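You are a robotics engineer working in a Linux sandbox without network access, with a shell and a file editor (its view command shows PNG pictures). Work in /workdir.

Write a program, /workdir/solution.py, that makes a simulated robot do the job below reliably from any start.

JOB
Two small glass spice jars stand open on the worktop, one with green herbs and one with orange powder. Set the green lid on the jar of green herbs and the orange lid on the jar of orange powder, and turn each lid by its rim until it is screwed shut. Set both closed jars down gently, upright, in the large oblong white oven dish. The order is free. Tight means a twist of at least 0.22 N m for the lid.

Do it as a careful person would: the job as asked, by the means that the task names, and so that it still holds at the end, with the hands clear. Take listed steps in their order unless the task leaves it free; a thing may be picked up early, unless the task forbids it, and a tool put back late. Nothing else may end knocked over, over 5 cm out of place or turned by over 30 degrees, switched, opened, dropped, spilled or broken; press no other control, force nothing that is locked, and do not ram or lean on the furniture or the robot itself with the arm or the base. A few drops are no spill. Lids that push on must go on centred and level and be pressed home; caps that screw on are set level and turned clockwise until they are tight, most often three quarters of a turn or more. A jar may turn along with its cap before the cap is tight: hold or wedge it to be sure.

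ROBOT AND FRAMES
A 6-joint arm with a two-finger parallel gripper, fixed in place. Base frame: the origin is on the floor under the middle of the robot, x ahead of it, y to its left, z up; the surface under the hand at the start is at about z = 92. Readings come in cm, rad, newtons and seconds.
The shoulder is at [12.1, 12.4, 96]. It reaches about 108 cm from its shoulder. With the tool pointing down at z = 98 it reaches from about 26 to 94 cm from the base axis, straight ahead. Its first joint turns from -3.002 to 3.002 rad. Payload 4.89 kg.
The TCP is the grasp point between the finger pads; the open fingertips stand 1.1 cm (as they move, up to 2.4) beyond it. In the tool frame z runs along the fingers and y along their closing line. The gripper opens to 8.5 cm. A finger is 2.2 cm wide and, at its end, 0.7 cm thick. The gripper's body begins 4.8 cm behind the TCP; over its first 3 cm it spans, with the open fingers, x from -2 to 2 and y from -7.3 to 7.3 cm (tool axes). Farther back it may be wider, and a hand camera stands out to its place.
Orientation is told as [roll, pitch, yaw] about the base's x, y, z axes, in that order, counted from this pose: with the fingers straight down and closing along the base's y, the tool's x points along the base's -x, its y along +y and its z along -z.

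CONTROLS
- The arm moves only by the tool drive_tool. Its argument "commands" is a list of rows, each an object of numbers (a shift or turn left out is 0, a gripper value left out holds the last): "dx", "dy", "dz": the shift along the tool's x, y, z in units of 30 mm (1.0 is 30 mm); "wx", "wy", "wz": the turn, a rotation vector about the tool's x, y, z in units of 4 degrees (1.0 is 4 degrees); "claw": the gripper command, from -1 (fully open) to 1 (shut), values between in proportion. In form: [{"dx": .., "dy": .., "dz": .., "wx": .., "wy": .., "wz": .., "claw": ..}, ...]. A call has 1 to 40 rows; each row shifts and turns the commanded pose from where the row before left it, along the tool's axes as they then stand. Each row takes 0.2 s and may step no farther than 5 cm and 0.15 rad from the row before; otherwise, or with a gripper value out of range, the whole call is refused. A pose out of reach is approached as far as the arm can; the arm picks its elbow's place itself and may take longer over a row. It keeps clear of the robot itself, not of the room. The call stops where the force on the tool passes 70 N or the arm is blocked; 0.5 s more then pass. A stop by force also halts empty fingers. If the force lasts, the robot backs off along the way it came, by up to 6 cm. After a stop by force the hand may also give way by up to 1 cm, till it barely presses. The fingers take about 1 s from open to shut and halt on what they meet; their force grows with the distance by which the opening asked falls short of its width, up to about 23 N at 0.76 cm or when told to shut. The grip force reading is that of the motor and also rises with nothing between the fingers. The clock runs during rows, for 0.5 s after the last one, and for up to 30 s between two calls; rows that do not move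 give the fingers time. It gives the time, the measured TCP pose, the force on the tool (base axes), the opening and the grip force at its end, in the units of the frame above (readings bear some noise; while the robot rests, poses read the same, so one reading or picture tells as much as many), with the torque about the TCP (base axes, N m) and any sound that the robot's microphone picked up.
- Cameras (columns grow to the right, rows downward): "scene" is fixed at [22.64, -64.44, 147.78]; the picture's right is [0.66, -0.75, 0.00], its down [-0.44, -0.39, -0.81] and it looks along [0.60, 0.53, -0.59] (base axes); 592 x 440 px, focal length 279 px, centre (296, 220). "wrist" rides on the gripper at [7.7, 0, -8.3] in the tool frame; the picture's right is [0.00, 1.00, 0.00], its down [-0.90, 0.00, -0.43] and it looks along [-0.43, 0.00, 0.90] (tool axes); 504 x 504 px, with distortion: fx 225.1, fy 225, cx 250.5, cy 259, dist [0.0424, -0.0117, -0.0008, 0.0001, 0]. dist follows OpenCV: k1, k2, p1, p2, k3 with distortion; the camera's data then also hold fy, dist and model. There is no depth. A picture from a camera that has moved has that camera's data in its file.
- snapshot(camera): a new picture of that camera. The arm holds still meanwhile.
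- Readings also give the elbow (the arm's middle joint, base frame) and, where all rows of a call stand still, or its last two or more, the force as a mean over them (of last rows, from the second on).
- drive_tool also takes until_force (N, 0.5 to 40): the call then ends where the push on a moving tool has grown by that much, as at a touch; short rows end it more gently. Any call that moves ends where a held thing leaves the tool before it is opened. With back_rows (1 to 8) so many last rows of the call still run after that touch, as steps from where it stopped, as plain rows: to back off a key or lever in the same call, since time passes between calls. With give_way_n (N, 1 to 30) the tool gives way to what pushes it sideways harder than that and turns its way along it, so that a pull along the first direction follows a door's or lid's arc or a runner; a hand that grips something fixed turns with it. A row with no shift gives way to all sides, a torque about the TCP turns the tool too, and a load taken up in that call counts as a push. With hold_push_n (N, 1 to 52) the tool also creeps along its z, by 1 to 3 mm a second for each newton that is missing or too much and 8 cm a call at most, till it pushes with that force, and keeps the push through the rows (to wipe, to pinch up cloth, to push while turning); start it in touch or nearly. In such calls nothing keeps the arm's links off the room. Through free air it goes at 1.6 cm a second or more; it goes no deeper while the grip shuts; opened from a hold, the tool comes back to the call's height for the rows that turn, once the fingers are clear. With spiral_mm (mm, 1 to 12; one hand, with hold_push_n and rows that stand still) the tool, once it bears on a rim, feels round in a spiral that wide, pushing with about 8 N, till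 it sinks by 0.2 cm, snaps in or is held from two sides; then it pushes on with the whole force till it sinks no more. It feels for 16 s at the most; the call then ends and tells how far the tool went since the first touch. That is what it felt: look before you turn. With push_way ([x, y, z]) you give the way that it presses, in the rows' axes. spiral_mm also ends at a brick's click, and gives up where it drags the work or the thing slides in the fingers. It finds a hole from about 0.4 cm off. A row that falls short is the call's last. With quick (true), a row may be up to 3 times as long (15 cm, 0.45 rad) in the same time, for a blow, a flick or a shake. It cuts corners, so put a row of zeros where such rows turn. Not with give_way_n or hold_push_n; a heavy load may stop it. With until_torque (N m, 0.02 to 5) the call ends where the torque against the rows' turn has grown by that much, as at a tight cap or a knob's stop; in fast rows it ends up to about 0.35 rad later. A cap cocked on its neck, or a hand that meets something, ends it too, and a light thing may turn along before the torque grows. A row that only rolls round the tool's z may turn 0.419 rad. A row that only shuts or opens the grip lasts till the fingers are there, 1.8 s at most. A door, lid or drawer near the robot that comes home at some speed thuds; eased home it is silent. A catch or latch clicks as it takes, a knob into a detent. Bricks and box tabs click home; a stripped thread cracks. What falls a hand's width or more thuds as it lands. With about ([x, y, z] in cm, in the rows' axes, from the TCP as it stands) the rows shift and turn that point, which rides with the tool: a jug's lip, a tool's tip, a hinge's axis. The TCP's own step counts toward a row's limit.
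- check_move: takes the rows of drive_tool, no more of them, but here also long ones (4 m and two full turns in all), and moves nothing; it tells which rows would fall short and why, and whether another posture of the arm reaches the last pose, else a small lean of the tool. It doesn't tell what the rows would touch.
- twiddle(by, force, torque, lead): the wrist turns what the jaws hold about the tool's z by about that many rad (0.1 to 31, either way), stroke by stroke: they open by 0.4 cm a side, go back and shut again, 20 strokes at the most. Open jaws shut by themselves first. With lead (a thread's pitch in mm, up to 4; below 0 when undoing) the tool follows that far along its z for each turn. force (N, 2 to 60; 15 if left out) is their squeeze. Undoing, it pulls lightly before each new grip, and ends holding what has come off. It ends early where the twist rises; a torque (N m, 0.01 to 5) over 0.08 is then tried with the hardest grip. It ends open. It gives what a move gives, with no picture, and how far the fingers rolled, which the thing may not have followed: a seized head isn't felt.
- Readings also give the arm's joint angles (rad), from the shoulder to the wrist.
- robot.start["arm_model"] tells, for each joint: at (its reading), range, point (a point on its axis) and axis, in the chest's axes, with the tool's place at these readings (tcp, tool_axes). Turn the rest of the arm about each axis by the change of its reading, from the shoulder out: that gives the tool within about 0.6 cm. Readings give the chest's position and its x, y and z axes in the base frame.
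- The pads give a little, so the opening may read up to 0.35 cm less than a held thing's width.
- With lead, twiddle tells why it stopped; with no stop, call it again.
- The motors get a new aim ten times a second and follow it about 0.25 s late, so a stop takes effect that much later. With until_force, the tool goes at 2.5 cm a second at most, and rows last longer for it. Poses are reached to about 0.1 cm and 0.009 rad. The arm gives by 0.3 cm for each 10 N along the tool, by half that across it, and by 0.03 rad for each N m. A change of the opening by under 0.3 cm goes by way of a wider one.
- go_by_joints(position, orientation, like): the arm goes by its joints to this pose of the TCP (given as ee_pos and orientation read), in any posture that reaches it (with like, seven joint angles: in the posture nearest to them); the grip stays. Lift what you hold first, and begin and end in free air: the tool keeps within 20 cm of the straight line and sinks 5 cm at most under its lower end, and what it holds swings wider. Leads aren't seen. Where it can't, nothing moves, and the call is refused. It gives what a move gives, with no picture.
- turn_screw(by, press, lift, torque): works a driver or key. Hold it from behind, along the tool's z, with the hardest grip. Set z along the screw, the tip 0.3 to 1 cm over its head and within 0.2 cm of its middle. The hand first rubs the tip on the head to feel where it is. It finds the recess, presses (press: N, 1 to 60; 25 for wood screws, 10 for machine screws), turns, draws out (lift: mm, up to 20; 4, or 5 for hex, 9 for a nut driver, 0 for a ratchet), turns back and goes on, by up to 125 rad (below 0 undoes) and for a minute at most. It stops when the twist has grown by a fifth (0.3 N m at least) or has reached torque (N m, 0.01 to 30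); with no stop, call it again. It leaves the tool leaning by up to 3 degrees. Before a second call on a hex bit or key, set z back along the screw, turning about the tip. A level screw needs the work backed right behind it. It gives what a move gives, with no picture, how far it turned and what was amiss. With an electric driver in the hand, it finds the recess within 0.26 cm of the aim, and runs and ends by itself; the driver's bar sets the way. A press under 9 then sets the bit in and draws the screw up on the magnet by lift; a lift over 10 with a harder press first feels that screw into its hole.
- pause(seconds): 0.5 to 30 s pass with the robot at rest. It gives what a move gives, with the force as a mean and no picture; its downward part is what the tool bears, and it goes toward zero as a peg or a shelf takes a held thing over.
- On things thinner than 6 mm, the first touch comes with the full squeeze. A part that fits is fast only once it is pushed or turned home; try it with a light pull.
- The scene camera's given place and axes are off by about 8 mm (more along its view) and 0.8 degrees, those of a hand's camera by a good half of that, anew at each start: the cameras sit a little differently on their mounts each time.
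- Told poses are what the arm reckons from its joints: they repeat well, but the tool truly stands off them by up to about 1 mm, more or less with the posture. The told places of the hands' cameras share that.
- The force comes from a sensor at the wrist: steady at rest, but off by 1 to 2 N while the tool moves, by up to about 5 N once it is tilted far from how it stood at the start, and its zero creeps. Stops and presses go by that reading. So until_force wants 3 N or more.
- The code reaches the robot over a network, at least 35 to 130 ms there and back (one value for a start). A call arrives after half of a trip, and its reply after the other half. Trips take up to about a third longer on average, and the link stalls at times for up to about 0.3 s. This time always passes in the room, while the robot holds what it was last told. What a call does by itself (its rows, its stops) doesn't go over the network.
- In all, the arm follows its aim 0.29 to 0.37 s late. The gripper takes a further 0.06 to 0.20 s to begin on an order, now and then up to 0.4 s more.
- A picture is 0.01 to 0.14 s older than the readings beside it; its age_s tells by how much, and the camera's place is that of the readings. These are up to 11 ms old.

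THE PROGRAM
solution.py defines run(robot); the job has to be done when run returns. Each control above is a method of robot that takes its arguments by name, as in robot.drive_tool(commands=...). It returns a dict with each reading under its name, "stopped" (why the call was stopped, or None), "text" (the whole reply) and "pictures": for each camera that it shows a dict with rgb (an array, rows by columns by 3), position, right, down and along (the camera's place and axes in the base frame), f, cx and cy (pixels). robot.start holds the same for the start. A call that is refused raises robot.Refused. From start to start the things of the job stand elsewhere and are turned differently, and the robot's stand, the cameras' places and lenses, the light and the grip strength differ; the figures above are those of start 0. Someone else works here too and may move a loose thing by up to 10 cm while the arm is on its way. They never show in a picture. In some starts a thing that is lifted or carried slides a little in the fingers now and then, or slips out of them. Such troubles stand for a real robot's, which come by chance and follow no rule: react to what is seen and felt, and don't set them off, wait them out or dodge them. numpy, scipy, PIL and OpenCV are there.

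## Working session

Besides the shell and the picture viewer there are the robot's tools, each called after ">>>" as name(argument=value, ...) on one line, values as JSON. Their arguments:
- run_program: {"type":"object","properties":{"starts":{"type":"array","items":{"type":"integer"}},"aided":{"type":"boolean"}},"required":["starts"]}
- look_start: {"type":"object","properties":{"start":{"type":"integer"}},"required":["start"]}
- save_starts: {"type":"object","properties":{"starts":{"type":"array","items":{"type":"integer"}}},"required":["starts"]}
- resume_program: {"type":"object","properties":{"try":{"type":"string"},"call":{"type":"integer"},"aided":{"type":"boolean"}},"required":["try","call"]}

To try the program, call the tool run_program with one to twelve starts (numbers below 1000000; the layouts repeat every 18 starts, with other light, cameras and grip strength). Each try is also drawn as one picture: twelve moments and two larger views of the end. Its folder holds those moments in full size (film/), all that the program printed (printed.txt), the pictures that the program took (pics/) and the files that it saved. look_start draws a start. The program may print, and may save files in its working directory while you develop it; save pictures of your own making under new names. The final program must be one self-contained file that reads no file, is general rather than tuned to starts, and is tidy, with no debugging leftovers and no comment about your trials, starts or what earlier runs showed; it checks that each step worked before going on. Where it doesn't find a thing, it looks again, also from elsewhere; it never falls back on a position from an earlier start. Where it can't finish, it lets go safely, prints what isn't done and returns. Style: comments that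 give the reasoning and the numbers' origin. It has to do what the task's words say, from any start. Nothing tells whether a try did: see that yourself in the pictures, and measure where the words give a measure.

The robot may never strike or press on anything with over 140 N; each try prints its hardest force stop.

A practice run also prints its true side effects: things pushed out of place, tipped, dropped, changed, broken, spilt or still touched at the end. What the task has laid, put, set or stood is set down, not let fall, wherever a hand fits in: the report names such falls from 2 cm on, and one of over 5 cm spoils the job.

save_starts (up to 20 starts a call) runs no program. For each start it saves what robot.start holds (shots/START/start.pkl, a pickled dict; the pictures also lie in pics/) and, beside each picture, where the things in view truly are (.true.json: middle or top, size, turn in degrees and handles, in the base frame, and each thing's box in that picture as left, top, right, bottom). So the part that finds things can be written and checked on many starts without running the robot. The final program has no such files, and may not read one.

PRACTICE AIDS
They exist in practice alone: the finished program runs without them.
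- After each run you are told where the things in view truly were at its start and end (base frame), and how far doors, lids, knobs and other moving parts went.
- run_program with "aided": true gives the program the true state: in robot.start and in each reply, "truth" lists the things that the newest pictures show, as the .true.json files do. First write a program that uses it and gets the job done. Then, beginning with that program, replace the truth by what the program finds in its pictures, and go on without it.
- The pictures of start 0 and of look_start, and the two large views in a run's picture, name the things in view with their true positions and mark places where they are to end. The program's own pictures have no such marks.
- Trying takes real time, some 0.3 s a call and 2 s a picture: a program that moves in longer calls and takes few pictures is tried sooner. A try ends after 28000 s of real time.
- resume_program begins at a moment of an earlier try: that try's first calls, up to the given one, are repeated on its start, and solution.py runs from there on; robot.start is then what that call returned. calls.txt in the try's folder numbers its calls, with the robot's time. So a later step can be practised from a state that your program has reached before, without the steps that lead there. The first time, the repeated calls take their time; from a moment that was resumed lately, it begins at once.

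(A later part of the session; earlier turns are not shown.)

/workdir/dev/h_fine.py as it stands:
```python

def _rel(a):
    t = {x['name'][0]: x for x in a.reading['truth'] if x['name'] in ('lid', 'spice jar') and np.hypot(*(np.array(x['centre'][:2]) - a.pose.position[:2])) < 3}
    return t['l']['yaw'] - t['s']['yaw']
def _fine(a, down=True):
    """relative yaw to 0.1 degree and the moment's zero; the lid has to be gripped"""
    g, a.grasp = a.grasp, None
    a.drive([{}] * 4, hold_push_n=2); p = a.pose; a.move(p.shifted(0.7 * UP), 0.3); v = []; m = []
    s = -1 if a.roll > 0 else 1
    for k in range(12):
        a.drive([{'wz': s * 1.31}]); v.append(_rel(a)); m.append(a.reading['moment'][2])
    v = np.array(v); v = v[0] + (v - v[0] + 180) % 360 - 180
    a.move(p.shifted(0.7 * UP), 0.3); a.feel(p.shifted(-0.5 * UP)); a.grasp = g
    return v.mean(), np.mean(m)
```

```bash
cd /workdir && sed -n 1020,1560p src.py
```

```text
        pinch[2] = max(pinch[2], thing.centre[2] - thing.half_extent + drop)
        pose = Pose(pinch, yaw, lean)
        return pose.shifted(-PINCH * pose.axes[:, 2])

    @staticmethod
    def above(pose, thing):
        """pose, raised till the fingertips are 1.2 cm over the thing."""
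        lowest = TIP * np.cos(pose.lean) + PAD_HALF * abs(np.sin(pose.lean))
        return pose.at(thing.centre[2] + thing.half_extent + lowest + 1.2)

    def plan_grasp(self, thing):
        """The roomiest grasp in reach. An upright thing is taken from straight above where that
        can be done. Any other is taken with a lean that leaves room to lean as far the other
        way, which turns it by a quarter."""
        yaws = all_yaws(thing.centre)
        if np.sin(thing.tilt) > 0.2:     # the closing line has to cross its axis
            along = np.arctan2(thing.axis[1], thing.axis[0]) + np.pi * np.arange(-2, 3)
            yaws = along[(along > yaws.min() - 0.5) & (along < yaws.max() + 0.5)]
        obstacles, options = self.obstacles([thing]), []
        for yaw in yaws:
            pitch = np.arctan2(thing.axis @ heading(yaw), thing.axis[2])
            wanted = np.array([pitch / 2] if abs(pitch) < 2 else [-np.pi / 4, np.pi / 4])
            for lean in [*wanted, *np.radians([0, -15, 15, -30, 30])]:
                pose = self.grasp_pose(thing, yaw, lean)
                if pose.reachable() and self.above(pose, thing).reachable():
                    gap = self.gap(pose, obstacles, 2 * thing.radius + SPARE)
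                    miss = np.min(np.abs(wanted - lean))
                    options.append((-min(gap, 2.5) + 3 * max(0.3 - gap, 0) + 2 * (miss > 0.01)
                                    + miss + 0.08 * abs(yaw - self.arm.pose.yaw), pose))
        if not options:
            raise Stuck(f'the {thing.name} is out of reach')
        return min(options, key=lambda option: option[0])[1]

    def pick(self, thing):
        """Lift a thing a little; True if a jar's weight came along."""
        self.arm.open(2 * thing.radius + SPARE)
        for _ in range(3):
            self.find(thing, self.plan_grasp(thing).yaw)
            pose, found = self.plan_grasp(thing), thing.spot
            self.travel(self.above(pose, thing))
            if thing.tilt > 0.3:    # from here a lying jar may hide its own lid
                break
            # A last look: it may have been moved meanwhile. Seen askew, the contents of an open
            # jar seem up to 2 cm off.
            spot, fitted = self.pinpoint(self.look(), thing)
            if spot is not None and level_distance(spot, found) < (0.7 if fitted else 2.2):
                break
        else:
            raise Setback(f'the {thing.name} does not stay where it was seen')
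        self.arm.approach(pose)
        empty = self.arm.weigh(pose)
        self.arm.grip(thing.radius)
        held = self.arm.pose
        pitch = np.arctan2(thing.axis @ heading(pose.yaw), thing.axis[2])
        offset = held.axes.T @ (thing.centre - held.position) * [1, 0, 1]   # the pads centre it
        self.arm.grasp = Grasp(thing, offset, wrap(pitch - pose.lean))
        heavy = self.arm.bears_jar(pose.shifted(MARGIN * UP), empty, isinstance(thing, Jar))
        if isinstance(thing, Jar) and not heavy:    # it has stayed on its foot
            self.arm.mistrust()
        return heavy

    def plan_put(self, spots):
        """A pose that rests the held thing on one of the spots, the earlier the better, and as
        near to upright as the tool's lean allows."""
        grasp, obstacles, options = self.arm.grasp, self.obstacles(), []
        pitch = next(p for p in (0, np.pi / 2, -np.pi / 2, np.pi)
                     if abs(wrap(p - grasp.tilt)) <= MAX_LEAN)
        thing = grasp.thing
        level = thing.radius if abs(np.sin(pitch)) > 0.5 else thing.height / 2
        for rank, spot in enumerate(spots):
            blocked = sum(max(6 - level_distance(spot, place), 0) for place in self.blocked)
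            for yaw in all_yaws(spot):
                pose = grasp.pose(at_height(spot, self.ground(spot) + level), yaw, pitch)
                # What isn't upright yet needs room for the leaning hand that will turn it.
                poses = [pose, replace(pose, lean=np.sign(pitch) * np.pi / 4)] if pitch else [pose]
                if all(p.reachable() and p.at(CLOSE_HEIGHT).reachable() for p in poses):
                    gap = min(self.gap(p, obstacles, 2 * thing.radius + SPARE) for p in poses)
                    options.append((-min(gap, 2.5) + 3 * max(0.3 - gap, 0) + 0.1 * rank + blocked
                                    + 0.2 * abs(yaw - self.arm.pose.yaw), pose))
        if not options:
            raise Setback(f'there is no place in reach for the {thing.name}')
        return min(options, key=lambda option: option[0])[1]

    def put(self, spots):
        """Set the held thing down on one of the spots, and take the hand off it."""
        thing, pose = self.arm.grasp.thing, self.plan_put(spots)
        try:
            self.travel(pose.shifted(HOVER * UP))
        except Setback:
            if self.arm.grasp:
                self.blocked.append(pose.position)
            raise
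        self.lower(pose.shifted(-(1.0 + DEEP_SLIDE) * UP))
        if isinstance(thing, Jar) and self.round_lid(thing):    # it has slid down that far
            self.loosen(thing)
        self.arm.open(2 * thing.radius + SPARE)
        thing.settle()
        thing.centre = at_height(thing.centre, self.ground(thing.centre) + thing.half_extent)
        self.arm.move(self.above(replace(pose, position=self.arm.pose.position), thing), 1.5)

    def lower(self, lowest):
        """Lower what is held till it rests. A second touch at the same height shows that the
        first was no jolt of the sensor."""
        touches = [np.inf]
        while len(touches) < 5 and (len(touches) < 3 or touches[-2] - touches[-1] > 0.15):
            if not self.arm.feel(lowest):
                raise Setback(f'the {self.arm.grasp.thing.name} found nothing to stand on')
            touches.append(self.arm.pose.position[2])

    def fetch(self, thing):
        """Bring a thing to a free place well within reach."""
        self.pick(thing)
        self.put(self.free_spots(thing.centre, 72 if thing.tilt < 0.3 else 64))

    def feel_for_top(self, lid):
        """Tell which side of a flat lid is up: shut fingers sink into one that lies open."""
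        self.find(lid, self.arm.pose.yaw)
        pose = self.plan_grasp(lid)
        pose = pose.shifted(at_height(lid.centre - pose.position - TIP * pose.axes[:, 2], 0))
        self.arm.open(0.0)
        self.travel(self.above(pose, lid))
        covered = self.arm.feel(self.above(pose, lid).shifted(-(1.2 + LID_HEIGHT / 2) * UP))
        self.arm.move(self.above(pose, lid))
        lid.axis, lid.top_known = UP if covered else -UP, True

    def set_upright(self, thing):
        """Turn a thing that has fallen back on its foot, a quarter turn at a time."""
        for _ in range(6):
            if thing.fallen or thing.centre is None:
                self.search(thing)
            if isinstance(thing, Lid) and not thing.top_known and np.sin(thing.tilt) < 0.3:
                self.feel_for_top(thing)
            if thing.tilt < 0.3:
                return
            self.fetch(thing)
        raise Setback(f'the {thing.name} could not be set upright')

    # ---- Closing a jar ---------------------------------------------------------------------

    def lid_pose(self, point, yaw, level=CLOSED):
        """The upright hand round the lid of a jar at point, with the fingertips 0.3 cm short of
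        the lid's lower edge and so well clear of the jar's shoulder."""
        return Pose(at_height(point, self.ground(point) + level - LID_HEIGHT / 2 + 0.3 + TIP), yaw)

    def sunk(self, jar):
        """How far the hand is below its proper place round the jar's lid."""
        return self.lid_pose(jar.centre, 0, jar.lid_level).position[2] - self.arm.pose.position[2]

    def round_lid(self, jar):
        """Whether the jar's lid is between the fingers."""
        return (jar.lidded and level_distance(jar.centre, self.arm.pose.position) < 1.5
                and -1 < self.sunk(jar) < 2)

    def workable(self, point, jar):
        """Whether the hand can press and turn all round over a jar that stands at point."""
        obstacles = self.obstacles([jar, jar.lid])
        poses = [self.lid_pose(point, yaw) for yaw in all_yaws(point)[::2]]
        return poses[0].reachable(WORK_SPAN) and all(
            self.gap(pose, obstacles, REGRIP_OPENING) > 0.5 for pose in poses)

    def seat(self, jar):
        """Set the held lid on the jar. If it stops on the glass rim, it is lifted and tried a
        little to the side, since pushing it across would tip the jar. A lid that sits right
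        catches, so that a light pull lifts the jar."""
        for tries in (HOPS[:7], HOPS[:7], HOPS, HOPS):
            yaw = yaw_for_roll(jar.centre, WOUND_BACK)
            self.find(jar, yaw)
            if not self.workable(jar.centre, jar):
                raise Setback(f'the {jar.name} has been moved to where it cannot be closed')
            seated = at_height(jar.centre, self.ground(jar.centre) + SEATED)
            hover = self.arm.grasp.pose(seated + 3.0 * UP, yaw)
            self.travel(hover)
            lid_alone = self.arm.weigh(hover)
            for hop in tries:
                over = self.arm.grasp.pose(seated + hop + 1.7 * UP, yaw)
                self.arm.move(over, 0.5)
                touched = self.arm.feel(over.shifted(-2.6 * UP))
                off_rim = jar.lid.centre[2] - seated[2] - RIM_STEP
                # The height alone would mislead if the lid has slid in the fingers.
                dropped_on = touched and off_rim < -RIM_STEP / 2
                if self.arm.bears_jar(self.arm.pose.shifted(0.6 * UP), lid_alone, dropped_on):
                    jar.turned = 0.0
                    return
                if not touched or abs(off_rim) > 0.2:   # it has slid, and is gauged anew
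                    self.arm.slid(off_rim if touched else 0.0)
                    break
            self.rise(CLOSE_HEIGHT)
        jar.lid.top_known = False
        raise Setback(f'the {jar.lid.name} does not go on')

    def grip_lid(self, jar, yaw):
        """Take the lid on its jar by the rim, be the hand round it already or elsewhere."""
        if self.round_lid(jar):
            self.loosen(jar)
            pose = self.lid_pose(jar.centre, yaw, jar.lid_level)
            self.arm.move(pose)
        else:
            self.arm.open(2 * LID_RADIUS + SPARE)
            self.find(jar, yaw)
            if jar.tilt > 0.3:
                raise Setback(f'the {jar.name} has fallen over')
            pose = self.lid_pose(jar.centre, yaw, jar.lid_level)
            self.travel(self.above(pose, jar))
            self.arm.approach(pose)
        self.arm.grip(LID_RADIUS)
        if self.arm.opening > 2 * LID_RADIUS + 0.1:     # it leans; once lifted, the pads right it
            self.arm.move(pose.shifted(0.8 * UP), 0.3)
            self.arm.feel(pose.shifted(-1.0 * UP))

    def loosen(self, jar):
        """Open the fingers round the lid on a jar. A lid whose top edge lies at the middle of the
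        pads may cling to one of them and drag the jar over, so the pads are first slid past
        there under a lighter grip. Any push is eased, lest the jar be flicked away."""
        if abs(self.arm.opening - 2 * LID_RADIUS) < 0.2 and CLING[0] < self.sunk(jar) < CLING[1]:
            self.arm.open(self.arm.opening - 0.4)       # this leaves about half of the force
            for _ in range(5):
                if self.sunk(jar) < CLING[1]:
                    self.arm.drive([{}] * 4, hold_push_n=min(1.4 * self.arm.squeeze + 7, MAX_PUSH))
        if self.arm.reading['ft_force'][2] > TOUCH:
            self.arm.drive([{}] * 4, hold_push_n=2)
        self.arm.open(max(self.arm.opening, REGRIP_OPENING))

    def press_and_turn(self, jar, push, degrees, rows, torque=None, shove=np.zeros(3)):
        """Push on the gripped lid, with a level shift of shove, and turn it clockwise by degrees
        a row. True if it took this torque, which ends the turn."""
        shift = complex(*(self.arm.pose.axes.T @ shove / 3)[:2])     # along the tool's x and y
        self.arm.drive([{'dx': shift.real / 4, 'dy': shift.imag / 4}] * 4, hold_push_n=push)
        # The shove fades as the jar rolls along the dish. Slow rows may shift, and keep it up.
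        creep = (degrees < 8) * shift / 6 * np.exp(-1j * np.radians(degrees) * np.arange(rows))
        turn = [{'wz': degrees / 4, 'dx': step.real, 'dy': step.imag} for step in creep.tolist()]
        # The stop counts from the twist that the stroke before has left.
        left = np.clip(self.arm.twist, 0, 0.08)
        stop = {'until_torque': float(torque - left)} if torque else {}
        took = self.arm.drive(turn, hold_push_n=push, **stop)
        jar.centre = at_height(self.arm.pose.position, jar.centre[2])
        return took

    def run_down(self, jar):
        """Turn the seated lid till it bites. A push of 20 N holds the jar against 0.14 N m."""
        for _ in range(3):
            self.grip_lid(jar, yaw_for_roll(jar.centre, WOUND_BACK))
            roll = self.arm.roll
            rows = int(np.degrees(ROLL_LIMIT - roll) / 14)
            bites = self.press_and_turn(jar, 20, 14, rows, 0.12)
            jar.turned += self.arm.roll - roll
            if bites and jar.turned > np.pi:    # a stop within half a turn is only a jolt
                jar.closed = True
                return
        raise Setback(f'the {jar.lid.name} does not screw down')

    def stroke(self, jar, inward, share, degrees, rows, torque=None):
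        """A stroke on the closed lid, under a push of this share of the grip force. The pads
        creep down the lid meanwhile, and are set back before they come to rest on the glass.
        A braced jar is shoved inward first, till the dish has given way as far as it may.
        True if the lid took the proving torque, as the stroke went or at its end."""
        start = jar.centre
        if self.sunk(jar) > 0.35 or self.arm.roll + np.radians(degrees * rows) > ROLL_LIMIT:
            self.grip_lid(jar, yaw_for_roll(jar.centre, -1.8))
        took = self.press_and_turn(jar, min(share * self.arm.squeeze, MAX_PUSH), degrees, rows,
                                   torque, SHOVE * inward * (jar.shoved < DISH_SHIFT))
        jar.shoved += (jar.centre - start) @ inward
        return (took or self.arm.twist > PROOF) and self.sunk(jar) < 1.0

    def tighten(self, jar, strokes, proving, inward=np.zeros(3)):
        """Work the gripped lid with these strokes, and try the proving one if need be."""
        for stroke in strokes:
            jar.tight |= self.stroke(jar, inward, *stroke)
        jar.tight = jar.tight or any(self.stroke(jar, inward, *proving, PROOF) for _ in range(2))

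    def tighten_fully(self, jar, inward=np.zeros(3)):
        """Each round of strokes gains a little more. A weak grip makes up to three in any case,
        and up to five while the lid hasn't been felt to take the torque."""
        needed = min((STRONG_GRIP - self.arm.squeeze) / 4, 3)
        for rounds in range(1, 6):
            self.tighten(jar, BRACED_STROKES, BRACED_PROVING_STROKE, inward)
            if jar.tight and rounds >= needed:
                return

    def brace_spots(self, jar):
        """Places beside the dish's long sides, the best first. Near the middle of a side the
        dish resists most and doesn't turn."""
        options = []
        for u, side in itertools.product((0, -2, 2, -4, 4, -7, 7), (-1, 1)):
            spot = self.dish.world([u, side * (DISH_HALF[1] + JAR_RADIUS + 1.5)], TABLE)
            if level_distance(self.room, spot).min() < 1.5 and self.workable(spot, jar):
                room = self.obstacles([jar, self.dish]).query(spot + UP)[0]
                options.append((abs(u) + 0.1 * level_distance(spot, jar.centre)
                                + 5 * max(6 - room, 0), spot))
        return [spot for _, spot in sorted(options, key=lambda option: option[0])]

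    def nudge(self, jar, shift):
        """Move a closed jar by its lid, just over the worktop; True if it met something."""
        self.grip_lid(jar, yaw_for_roll(jar.centre, WOUND_BACK))
        lifted = self.arm.pose.shifted(0.3 * UP)
        self.arm.move(lifted, 0.3)
        touched = self.arm.feel(lifted.shifted(shift))
        self.arm.feel(self.arm.pose.shifted(-1.0 * UP))
        jar.centre = at_height(self.arm.pose.position, jar.centre[2])
        return touched

    def brace(self, jar):
        """Tighten with the jar pressed against the outside of the dish's rim. The dish slides at
        about 7 N, and the friction of that much adds some 0.05 N m to what holds the jar."""
        self.carry_to_dish(jar, lambda: self.brace_spots(jar))
        inward = -np.sign(self.dish.local(jar.centre)[1]) * heading(self.dish.angle + np.pi / 2)
        if not self.nudge(jar, 3 * inward):
            raise Setback('the dish is not where it was seen')
        self.tighten_fully(jar, inward)
        self.nudge(jar, -inward)    # rubbing on the rim, it could not be weighed when it is lifted

    def cap(self, jar):
        """Bring the jar to where it can be closed, and set its lid on it."""
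        lid = jar.lid
        self.set_upright(lid)
        on_top = lid.centre[2] > jar.centre[2]      # it may sit right there, or askew
        if not on_top and not self.workable(jar.centre, jar):
            self.fetch(jar)
        if not self.pick(lid) or not on_top:
            if on_top or abs(self.arm.grasp.tilt) > 0.1:    # it isn't square in the fingers
                self.put(self.free_spots(lid.centre))
                self.pick(lid)
            self.seat(jar)
        self.lower(self.arm.pose.shifted(-3.0 * UP))
        jar.centre = at_height(lid.centre, jar.centre[2])
        jar.count_lid(True)
        self.loosen(jar)

    # ---- Into the dish ---------------------------------------------------------------------

    def stowed(self, jar):
        return (jar.placed and not jar.fallen and jar.tilt < 0.3
                and self.dish.covers(jar.centre, -JAR_RADIUS))

    def dish_spots(self):
        """Places on the dish's floor, well off its walls; 10 cm apart leaves room for the hand.
        The end away from the other jar comes first, so that neither is lifted over the other."""
        places = np.array([(5, 0), (-5, 0), (8, 0), (-8, 0), (0, 0),
                           *itertools.product((-8, -4, 0, 4, 8), (-3.5, 3.5))])
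        other = sum(self.dish.local(jar.centre)[0] for jar in self.jars if jar in self.loose)
        return self.dish.world(-places if other > 0 else places, DISH_FLOOR)

    def before_rim(self, goal):
        """The last free pose on the way to goal that has the held jar beside the dish, and high
        enough to pass the rim."""
        goal = goal.shifted((DISH_RIM + HOVER - self.ground(goal.position)) * UP)
        start, obstacles = self.arm.pose.at(goal.position[2]), self.obstacles()
        return next((pose for pose in start.line_to(goal, 1.0, 0.15)[::-1]
                     if not self.dish.covers(pose.position, JAR_RADIUS + 1)
                     and self.gap(pose, obstacles) >= MARGIN / 2), start).pulled_in()

    def carry_to_dish(self, jar, spots):
        """Put the jar on one of spots(), which go with the dish, wherever that is by then."""
        self.pick(jar)
        for _ in range(0 if self.dish.covers(jar.centre) else 2):
            self.travel(self.before_rim(self.plan_put(spots())))
            # A dish that is 8 cm off along the side in view still scores 0.6.
            if rim_contrast([self.look()], self.dish)[0] > 0.6:
                break
            self.put(self.free_spots(jar.centre))
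            self.search_dish()
            self.pick(jar)
        self.put(spots())

    # ---- All together ----------------------------------------------------------------------

    def free_hand(self):
        """Set down what is still held, get clear and open."""
        if self.arm.grasp:
            thing = self.arm.grasp.thing
            self.rise(self.arm.pose.position[2] + MARGIN)
            self.put(self.free_spots(thing.centre))
        if self.arm.opening < 0.1:      # opened here, they might sweep over what they have missed
            self.rise(CLOSE_HEIGHT)
        for jar in filter(self.round_lid, self.jars):
            self.loosen(jar)
        self.arm.open(max(self.arm.opening, 2 * JAR_RADIUS + SPARE))
        self.rise(CLOSE_HEIGHT)

    def take_stock(self, jar):
        """See afresh how a jar and its lid stand or lie. A lid that isn't screwed down yet may
        be on the jar or off it."""
        if not jar.closed:
            if jar.lidded:
                jar.count_lid(False)
            self.search(jar.lid)
            if jar.lid.centre[2] > TABLE + SEATED - 2:      # then the jar stands under it
                jar.centre = at_height(jar.lid.centre, self.ground(jar.lid.centre) + JAR_HEIGHT / 2)
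                jar.axis, jar.fallen = UP, False
                return
        self.search(jar)

    def advance(self, jar):
        """Do what is left to do for this jar."""
        jar.placed = False
        self.set_upright(jar)
        if not jar.lidded:
            self.cap(jar)
        if not jar.closed:
            self.run_down(jar)
            self.tighten(jar, BRISK_STROKES, PROVING_STROKE)
            jar.tightened = jar.tight and self.arm.squeeze > STRONG_GRIP
            self.free_hand()
        if not jar.tightened:
            if self.brace_spots(jar):
                self.brace(jar)
            else:
                self.grip_lid(jar, yaw_for_roll(jar.centre, WOUND_BACK))
                self.tighten_fully(jar)
            jar.tightened = True
            self.free_hand()
            self.search_dish()      # it gives way a little to a braced jar
        self.carry_to_dish(jar, self.dish_spots)
        jar.placed = True

    def attend(self, jar):
        """Work on a jar till it is in the dish; False if that can't be done."""
        for attempt in range(10):
            try:
                self.free_hand()
                if attempt:
                    self.take_stock(jar)
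                self.advance(jar)
                return True
            except Setback as setback:
                print(f'Trying again: {setback}.')
            except Stuck as reason:
                print(f'Giving up on the {jar.name}: {reason}.')
                break
        return False

    def inspect(self, jars):
        """See afresh where the dish is and how the jars stand."""
        self.arm.open(FULL_OPENING)
        views = self.look_round(self.dish.centre)
        self.dish = find_dish(views) or self.dish
        for jar in jars:
            jar.fallen = not self.locate(views, jar)

    def do(self):
        self.survey()
        # The nearer jar goes first, which clears the way to the other.
        jars = sorted(self.jars, key=lambda jar: np.inf if jar.centre is None
                      else level_distance(jar.centre, SHOULDER))
        for _ in range(3):
            jars = [jar for jar in jars if self.stowed(jar) or self.attend(jar)]
            self.free_hand()
            self.inspect(jars)
            if all(self.stowed(jar) for jar in jars):
                break

    def retire(self):
        """Leave the hand empty, open and well above everything. What finds no free place is
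        let go on whatever bears it."""
        for last_resort in (False, False, True, True):
            try:
                if last_resort and self.arm.grasp:
                    self.lower(self.arm.pose.at(TABLE))
                    self.arm.open(FULL_OPENING)
                self.free_hand()
                self.rise(SEARCH_HEIGHT)
                return
            except Setback as setback:
                print(f'While clearing the hand: {setback}.')

    def report(self):
        for jar in self.jars:
            missing = [step for step, done in (
                ('its lid is not screwed on', jar.closed),
                (f'its lid was not felt to take {TIGHT} N m', jar.tight),
                ('it does not stand in the dish', self.dish and self.stowed(jar))) if not done]
            print(f"The {jar.name} is {'NOT DONE: ' + '; '.join(missing) if missing else 'done'}.")


def run(robot):
    job = Job(robot)
    try:
        job.do()
    except (Setback, Stuck) as trouble:
        print(f'Stopping: {trouble}.')
    job.retire()
    job.report()
```

```bash
cd /workdir && cat dev/mk.sh && cat dev/res.py && cat dev/exp.py && cat dev/wrap.py && ls runs/083_start108 runs/083_start57 | head -80
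```

```text
#!/bin/sh
cd /workdir; cat src.py dev/wrap.py "$@" > solution.py; python3 -c "import solution"
"""python3 dev/res.py job_N.pkl 'code run with job before the loop' -> builds solution.py"""
import sys, base64, zlib, subprocess
blob = base64.b64encode(zlib.compress(open(sys.argv[1], 'rb').read())).decode()
code = sys.argv[2] if len(sys.argv) > 2 else 'pass'
open('dev/h_res.py', 'w').write(f'''
def _run(robot):
    import base64, zlib
    job = _restore(robot, _pk.loads(zlib.decompress(base64.b64decode("{blob}"))))
    job.survey = lambda: None
    O, G = job.jars
    exec({code!r}, globals(), locals())
    try:
        job.do()
    except (Setback, Stuck) as trouble:
        print(f'Stopping: {{trouble}}.')
    job.retire()
    job.report()
''')
subprocess.run(['sh', 'dev/mk.sh', 'dev/h_res.py'] + sys.argv[3:])
"""python3 dev/exp.py job.pkl file-with-def-exp(job) -> solution.py running only that experiment"""
import sys, base64, zlib, subprocess
blob = base64.b64encode(zlib.compress(open(sys.argv[1], 'rb').read())).decode()
open('dev/h_res.py', 'w').write(f'''
def _run(robot):
    import base64, zlib
    job = _restore(robot, _pk.loads(zlib.decompress(base64.b64decode("{blob}"))))
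    Job.tighten = _tg
    exp(job, job.arm, *job.jars)
''')
subprocess.run(['sh', 'dev/mk.sh', 'dev/h_fine.py', 'dev/h_res.py'] + sys.argv[2:])


# ======== development wrapper (not part of the program) ========
import builtins as _b, pickle as _pk, functools as _ft, traceback as _tb
np.set_printoptions(precision=2, suppress=True, linewidth=200)
_S = dict(depth=0, n=0, truth=[], calls=0)
def _log(*a):
    with open('log.txt', 'a') as f: _b.print(' ' * _S['depth'], *a, file=f)
def print(*a):
    _log('PRINT', *a); _b.print(*a)
def _fmt(x):
    if isinstance(x, np.ndarray) and x.ndim == 2: return f'a{len(x)}'
    if isinstance(x, Thing): return f"<{x.name} {x.centre} ax{x.axis}>"
    if isinstance(x, Pose): return f"P({x.position} y{x.yaw:.2f} l{x.lean:.2f})"
    if isinstance(x, Dish): return f"Dish({x.centre[:2]} {np.degrees(x.angle):.1f})"
    if isinstance(x, View): return f"V{getattr(x,'no','')}"
    if isinstance(x, (list, tuple)): return '[' + ','.join(_fmt(y) for y in x[:3]) + ']'
    if isinstance(x, np.ndarray) and x.size > 6: return f'arr{x.shape}'
    if isinstance(x, float): return f'{x:.2f}'
    return str(x)
def _trace(f, method, pre=True):
    @_ft.wraps(f)
    def g(*a, **k):
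        args = ' '.join(_fmt(x) for x in a[method:])
        if pre: _log('>', f.__name__, args)
        _S['depth'] += 1
        try: r = f(*a, **k)
        finally: _S['depth'] -= 1
        if not pre: _log('=', f.__name__, args, '->', _fmt(r))
        elif r is not None: _log('<', f.__name__, _fmt(r))
        return r
    return g
for _n in 'survey take_stock search find pick put fetch feel_for_top set_upright seat grip_lid run_down tighten brace cap carry_to_dish inspect locate'.split():
    setattr(Job, _n, _trace(getattr(Job, _n), 1))
Arm.weigh = _trace(Arm.weigh, 2, False); Arm.bears_jar = _trace(Arm.bears_jar, 2, False)
for _n in 'plan_grasp plan_put pinpoint'.split():
    setattr(Job, _n, _trace(getattr(Job, _n), 1, False))
fit_lid = _trace(fit_lid, 0, False); find_dish = _trace(find_dish, 0, False)
_snap = Job.snapshot
def _snapshot(self):
    v = _snap(self); v.no = _S['n']
    _pk.dump(dict(mount=self.mount, room=self.room, dish=self.dish and (self.dish.centre, self.dish.angle)), open('state.pkl', 'wb'))
    if self.dish and rim_contrast([v], self.dish)[1] > 20: _log('  rim', np.round(rim_contrast([v], self.dish), 2))
    return v
Job.snapshot = _snapshot
class _Robot:
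    def __init__(s, r): s.r = r; s.start = r.start; s.Refused = r.Refused; s.last = r.start
    def snapshot(s, **k):
        r = s.r.snapshot(**k); _S['n'] += 1; _S['calls'] += 1
        _pk.dump(dict(r, pose=(s.last['ee_pos'], s.last['orientation'])), open(f"snap_{_S['n']}.pkl", 'wb')); _log(f"#{_S['calls']} snap", _S['n']); return r
    def drive_tool(s, commands, **k):
        commands, k = _hook(s, commands, k)
        l = s.last = s.r.drive_tool(commands=commands, **k); _S['calls'] += 1
        if 'hook_after' in globals(): l = s.last = hook_after(s, l)
        ex = [x[:90] for x in l['text'].split('\n') if x.startswith(('heard', 'out of'))]
        tr = [(t['name'][0], *t['centre'], t.get('yaw'), t.get('tilt')) for t in l.get('truth', []) if t['name'] in ('lid', 'spice jar') and np.hypot(*(np.array(t['centre'][:2]) - l['ee_pos'][:2])) < 3]
        _log(f"#{_S['calls']}", len(commands), *(f'{a[:7]}={b:.2f}' for a, b in k.items() if not isinstance(b, list)), 't', l['time'], *l['ee_pos'], 'o', *l['orientation'], 'F', *l['ft_force'], 'M', *l['moment'], 'op', l['opening'], l['finger_force'], 'j6', l['joint angles'][-1], (l['stopped'] or '').replace('stopped in row ', 'STOP').replace('the ', '')[:22], *ex, *(' '.join(map(str, t)) for t in tr))
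        return l
def _hook(s, commands, k): return commands, k
_run = run
def run(robot):
    try: _run(_Robot(robot))
    except Exception:
        _log(_tb.format_exc()); raise
# lid angle bookkeeping (aided only)
def _ang(job, jar):
    t = {x['name'][0]: x for x in job.arm.reading.get('truth', []) if x['name'] in ('lid', 'spice jar') and np.hypot(*(np.array(x['centre'][:2]) - job.arm.pose.position[:2])) < 3}
    return t['l']['yaw'] - t['s']['yaw'] if len(t) == 2 else None
_rl, _tg = Job.cap, Job.tighten
def _release(self, jar):
    r = _rl(self, jar); jar._ref = _ang(self, jar); return r
def _tighten(self, jar, *a):
    r = _tg(self, jar, *a); x = _ang(self, jar)
    if x is not None and getattr(jar, '_ref', None) is not None: print(f"[{jar.contents[0]} {(jar._ref - x) % 360:.0f} {jar.tight} G{self.arm.reading['finger_force']:.0f}]")
    return r
Job.cap, Job.tighten = _release, _tighten

# the job's state is saved whenever the hand is freed, for offline study and for resuming
_fh = Job.free_hand
def _free_hand(self):
    d = {k: v for k, v in self.__dict__.items() if k not in ('robot', 'arm') and not callable(v)}
    def plain(t): return {k: v for k, v in t.__dict__.items() if k != 'lid'}
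    d['jars'] = [(plain(j), plain(j.lid)) for j in self.jars]; d['dish'] = self.dish and (self.dish.centre, self.dish.angle)
    d['grasp'] = self.arm.grasp and (self.arm.grasp.thing.name, self.arm.grasp.offset, self.arm.grasp.tilt)
    d['reading'] = {k: v for k, v in self.arm.reading.items() if k != 'pictures'}
    _pk.dump(d, open(f"job_{_S['calls']}.pkl", 'wb')); _log('STATE', _S['calls'])
    return _fh(self)
Job.free_hand = _free_hand
def _restore(robot, d):
    job = Job(robot)
    for k in ('mount', 'camera_offset', 'clutter', 'room', 'blocked'): setattr(job, k, d[k])
    job.dish = Dish(*d['dish'])
    for j, (a, b) in zip(job.jars, d['jars']): j.__dict__.update(a); j.lid.__dict__.update(b)
    if d['grasp']:
        t = next(t for j in job.jars for t in (j, j.lid) if t.name == d['grasp'][0]); job.arm.grasp = Grasp(t, *d['grasp'][1:])
    return job
runs/083_start108:
calls.txt
film
film.png
job_121.pkl
job_22.pkl
job_242.pkl
job_273.pkl
job_288.pkl
job_303.pkl
job_318.pkl
job_333.pkl
job_348.pkl
job_363.pkl
job_378.pkl
job_393.pkl
job_480.pkl
job_625.pkl
job_663.pkl
job_672.pkl
job_96.pkl
log.txt
pics
printed.txt
snap_1.pkl
snap_10.pkl
snap_11.pkl
snap_12.pkl
snap_13.pkl
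snap_14.pkl
snap_15.pkl
snap_16.pkl
snap_17.pkl
snap_18.pkl
snap_19.pkl
snap_2.pkl
snap_20.pkl
snap_21.pkl
snap_22.pkl
snap_23.pkl
snap_24.pkl
snap_25.pkl
snap_26.pkl
snap_27.pkl
snap_28.pkl
snap_29.pkl
snap_3.pkl
snap_30.pkl
snap_31.pkl
snap_32.pkl
snap_33.pkl
snap_34.pkl
snap_35.pkl
snap_36.pkl
snap_37.pkl
snap_38.pkl
snap_39.pkl
snap_4.pkl
snap_40.pkl
snap_41.pkl
snap_42.pkl
snap_43.pkl
snap_44.pkl
snap_45.pkl
snap_46.pkl
snap_47.pkl
snap_48.pkl
snap_49.pkl
snap_5.pkl
snap_50.pkl
snap_51.pkl
snap_52.pkl
snap_53.pkl
snap_54.pkl
snap_55.pkl
snap_56.pkl
snap_57.pkl
snap_58.pkl
snap_59.pkl
snap_6.pkl
```

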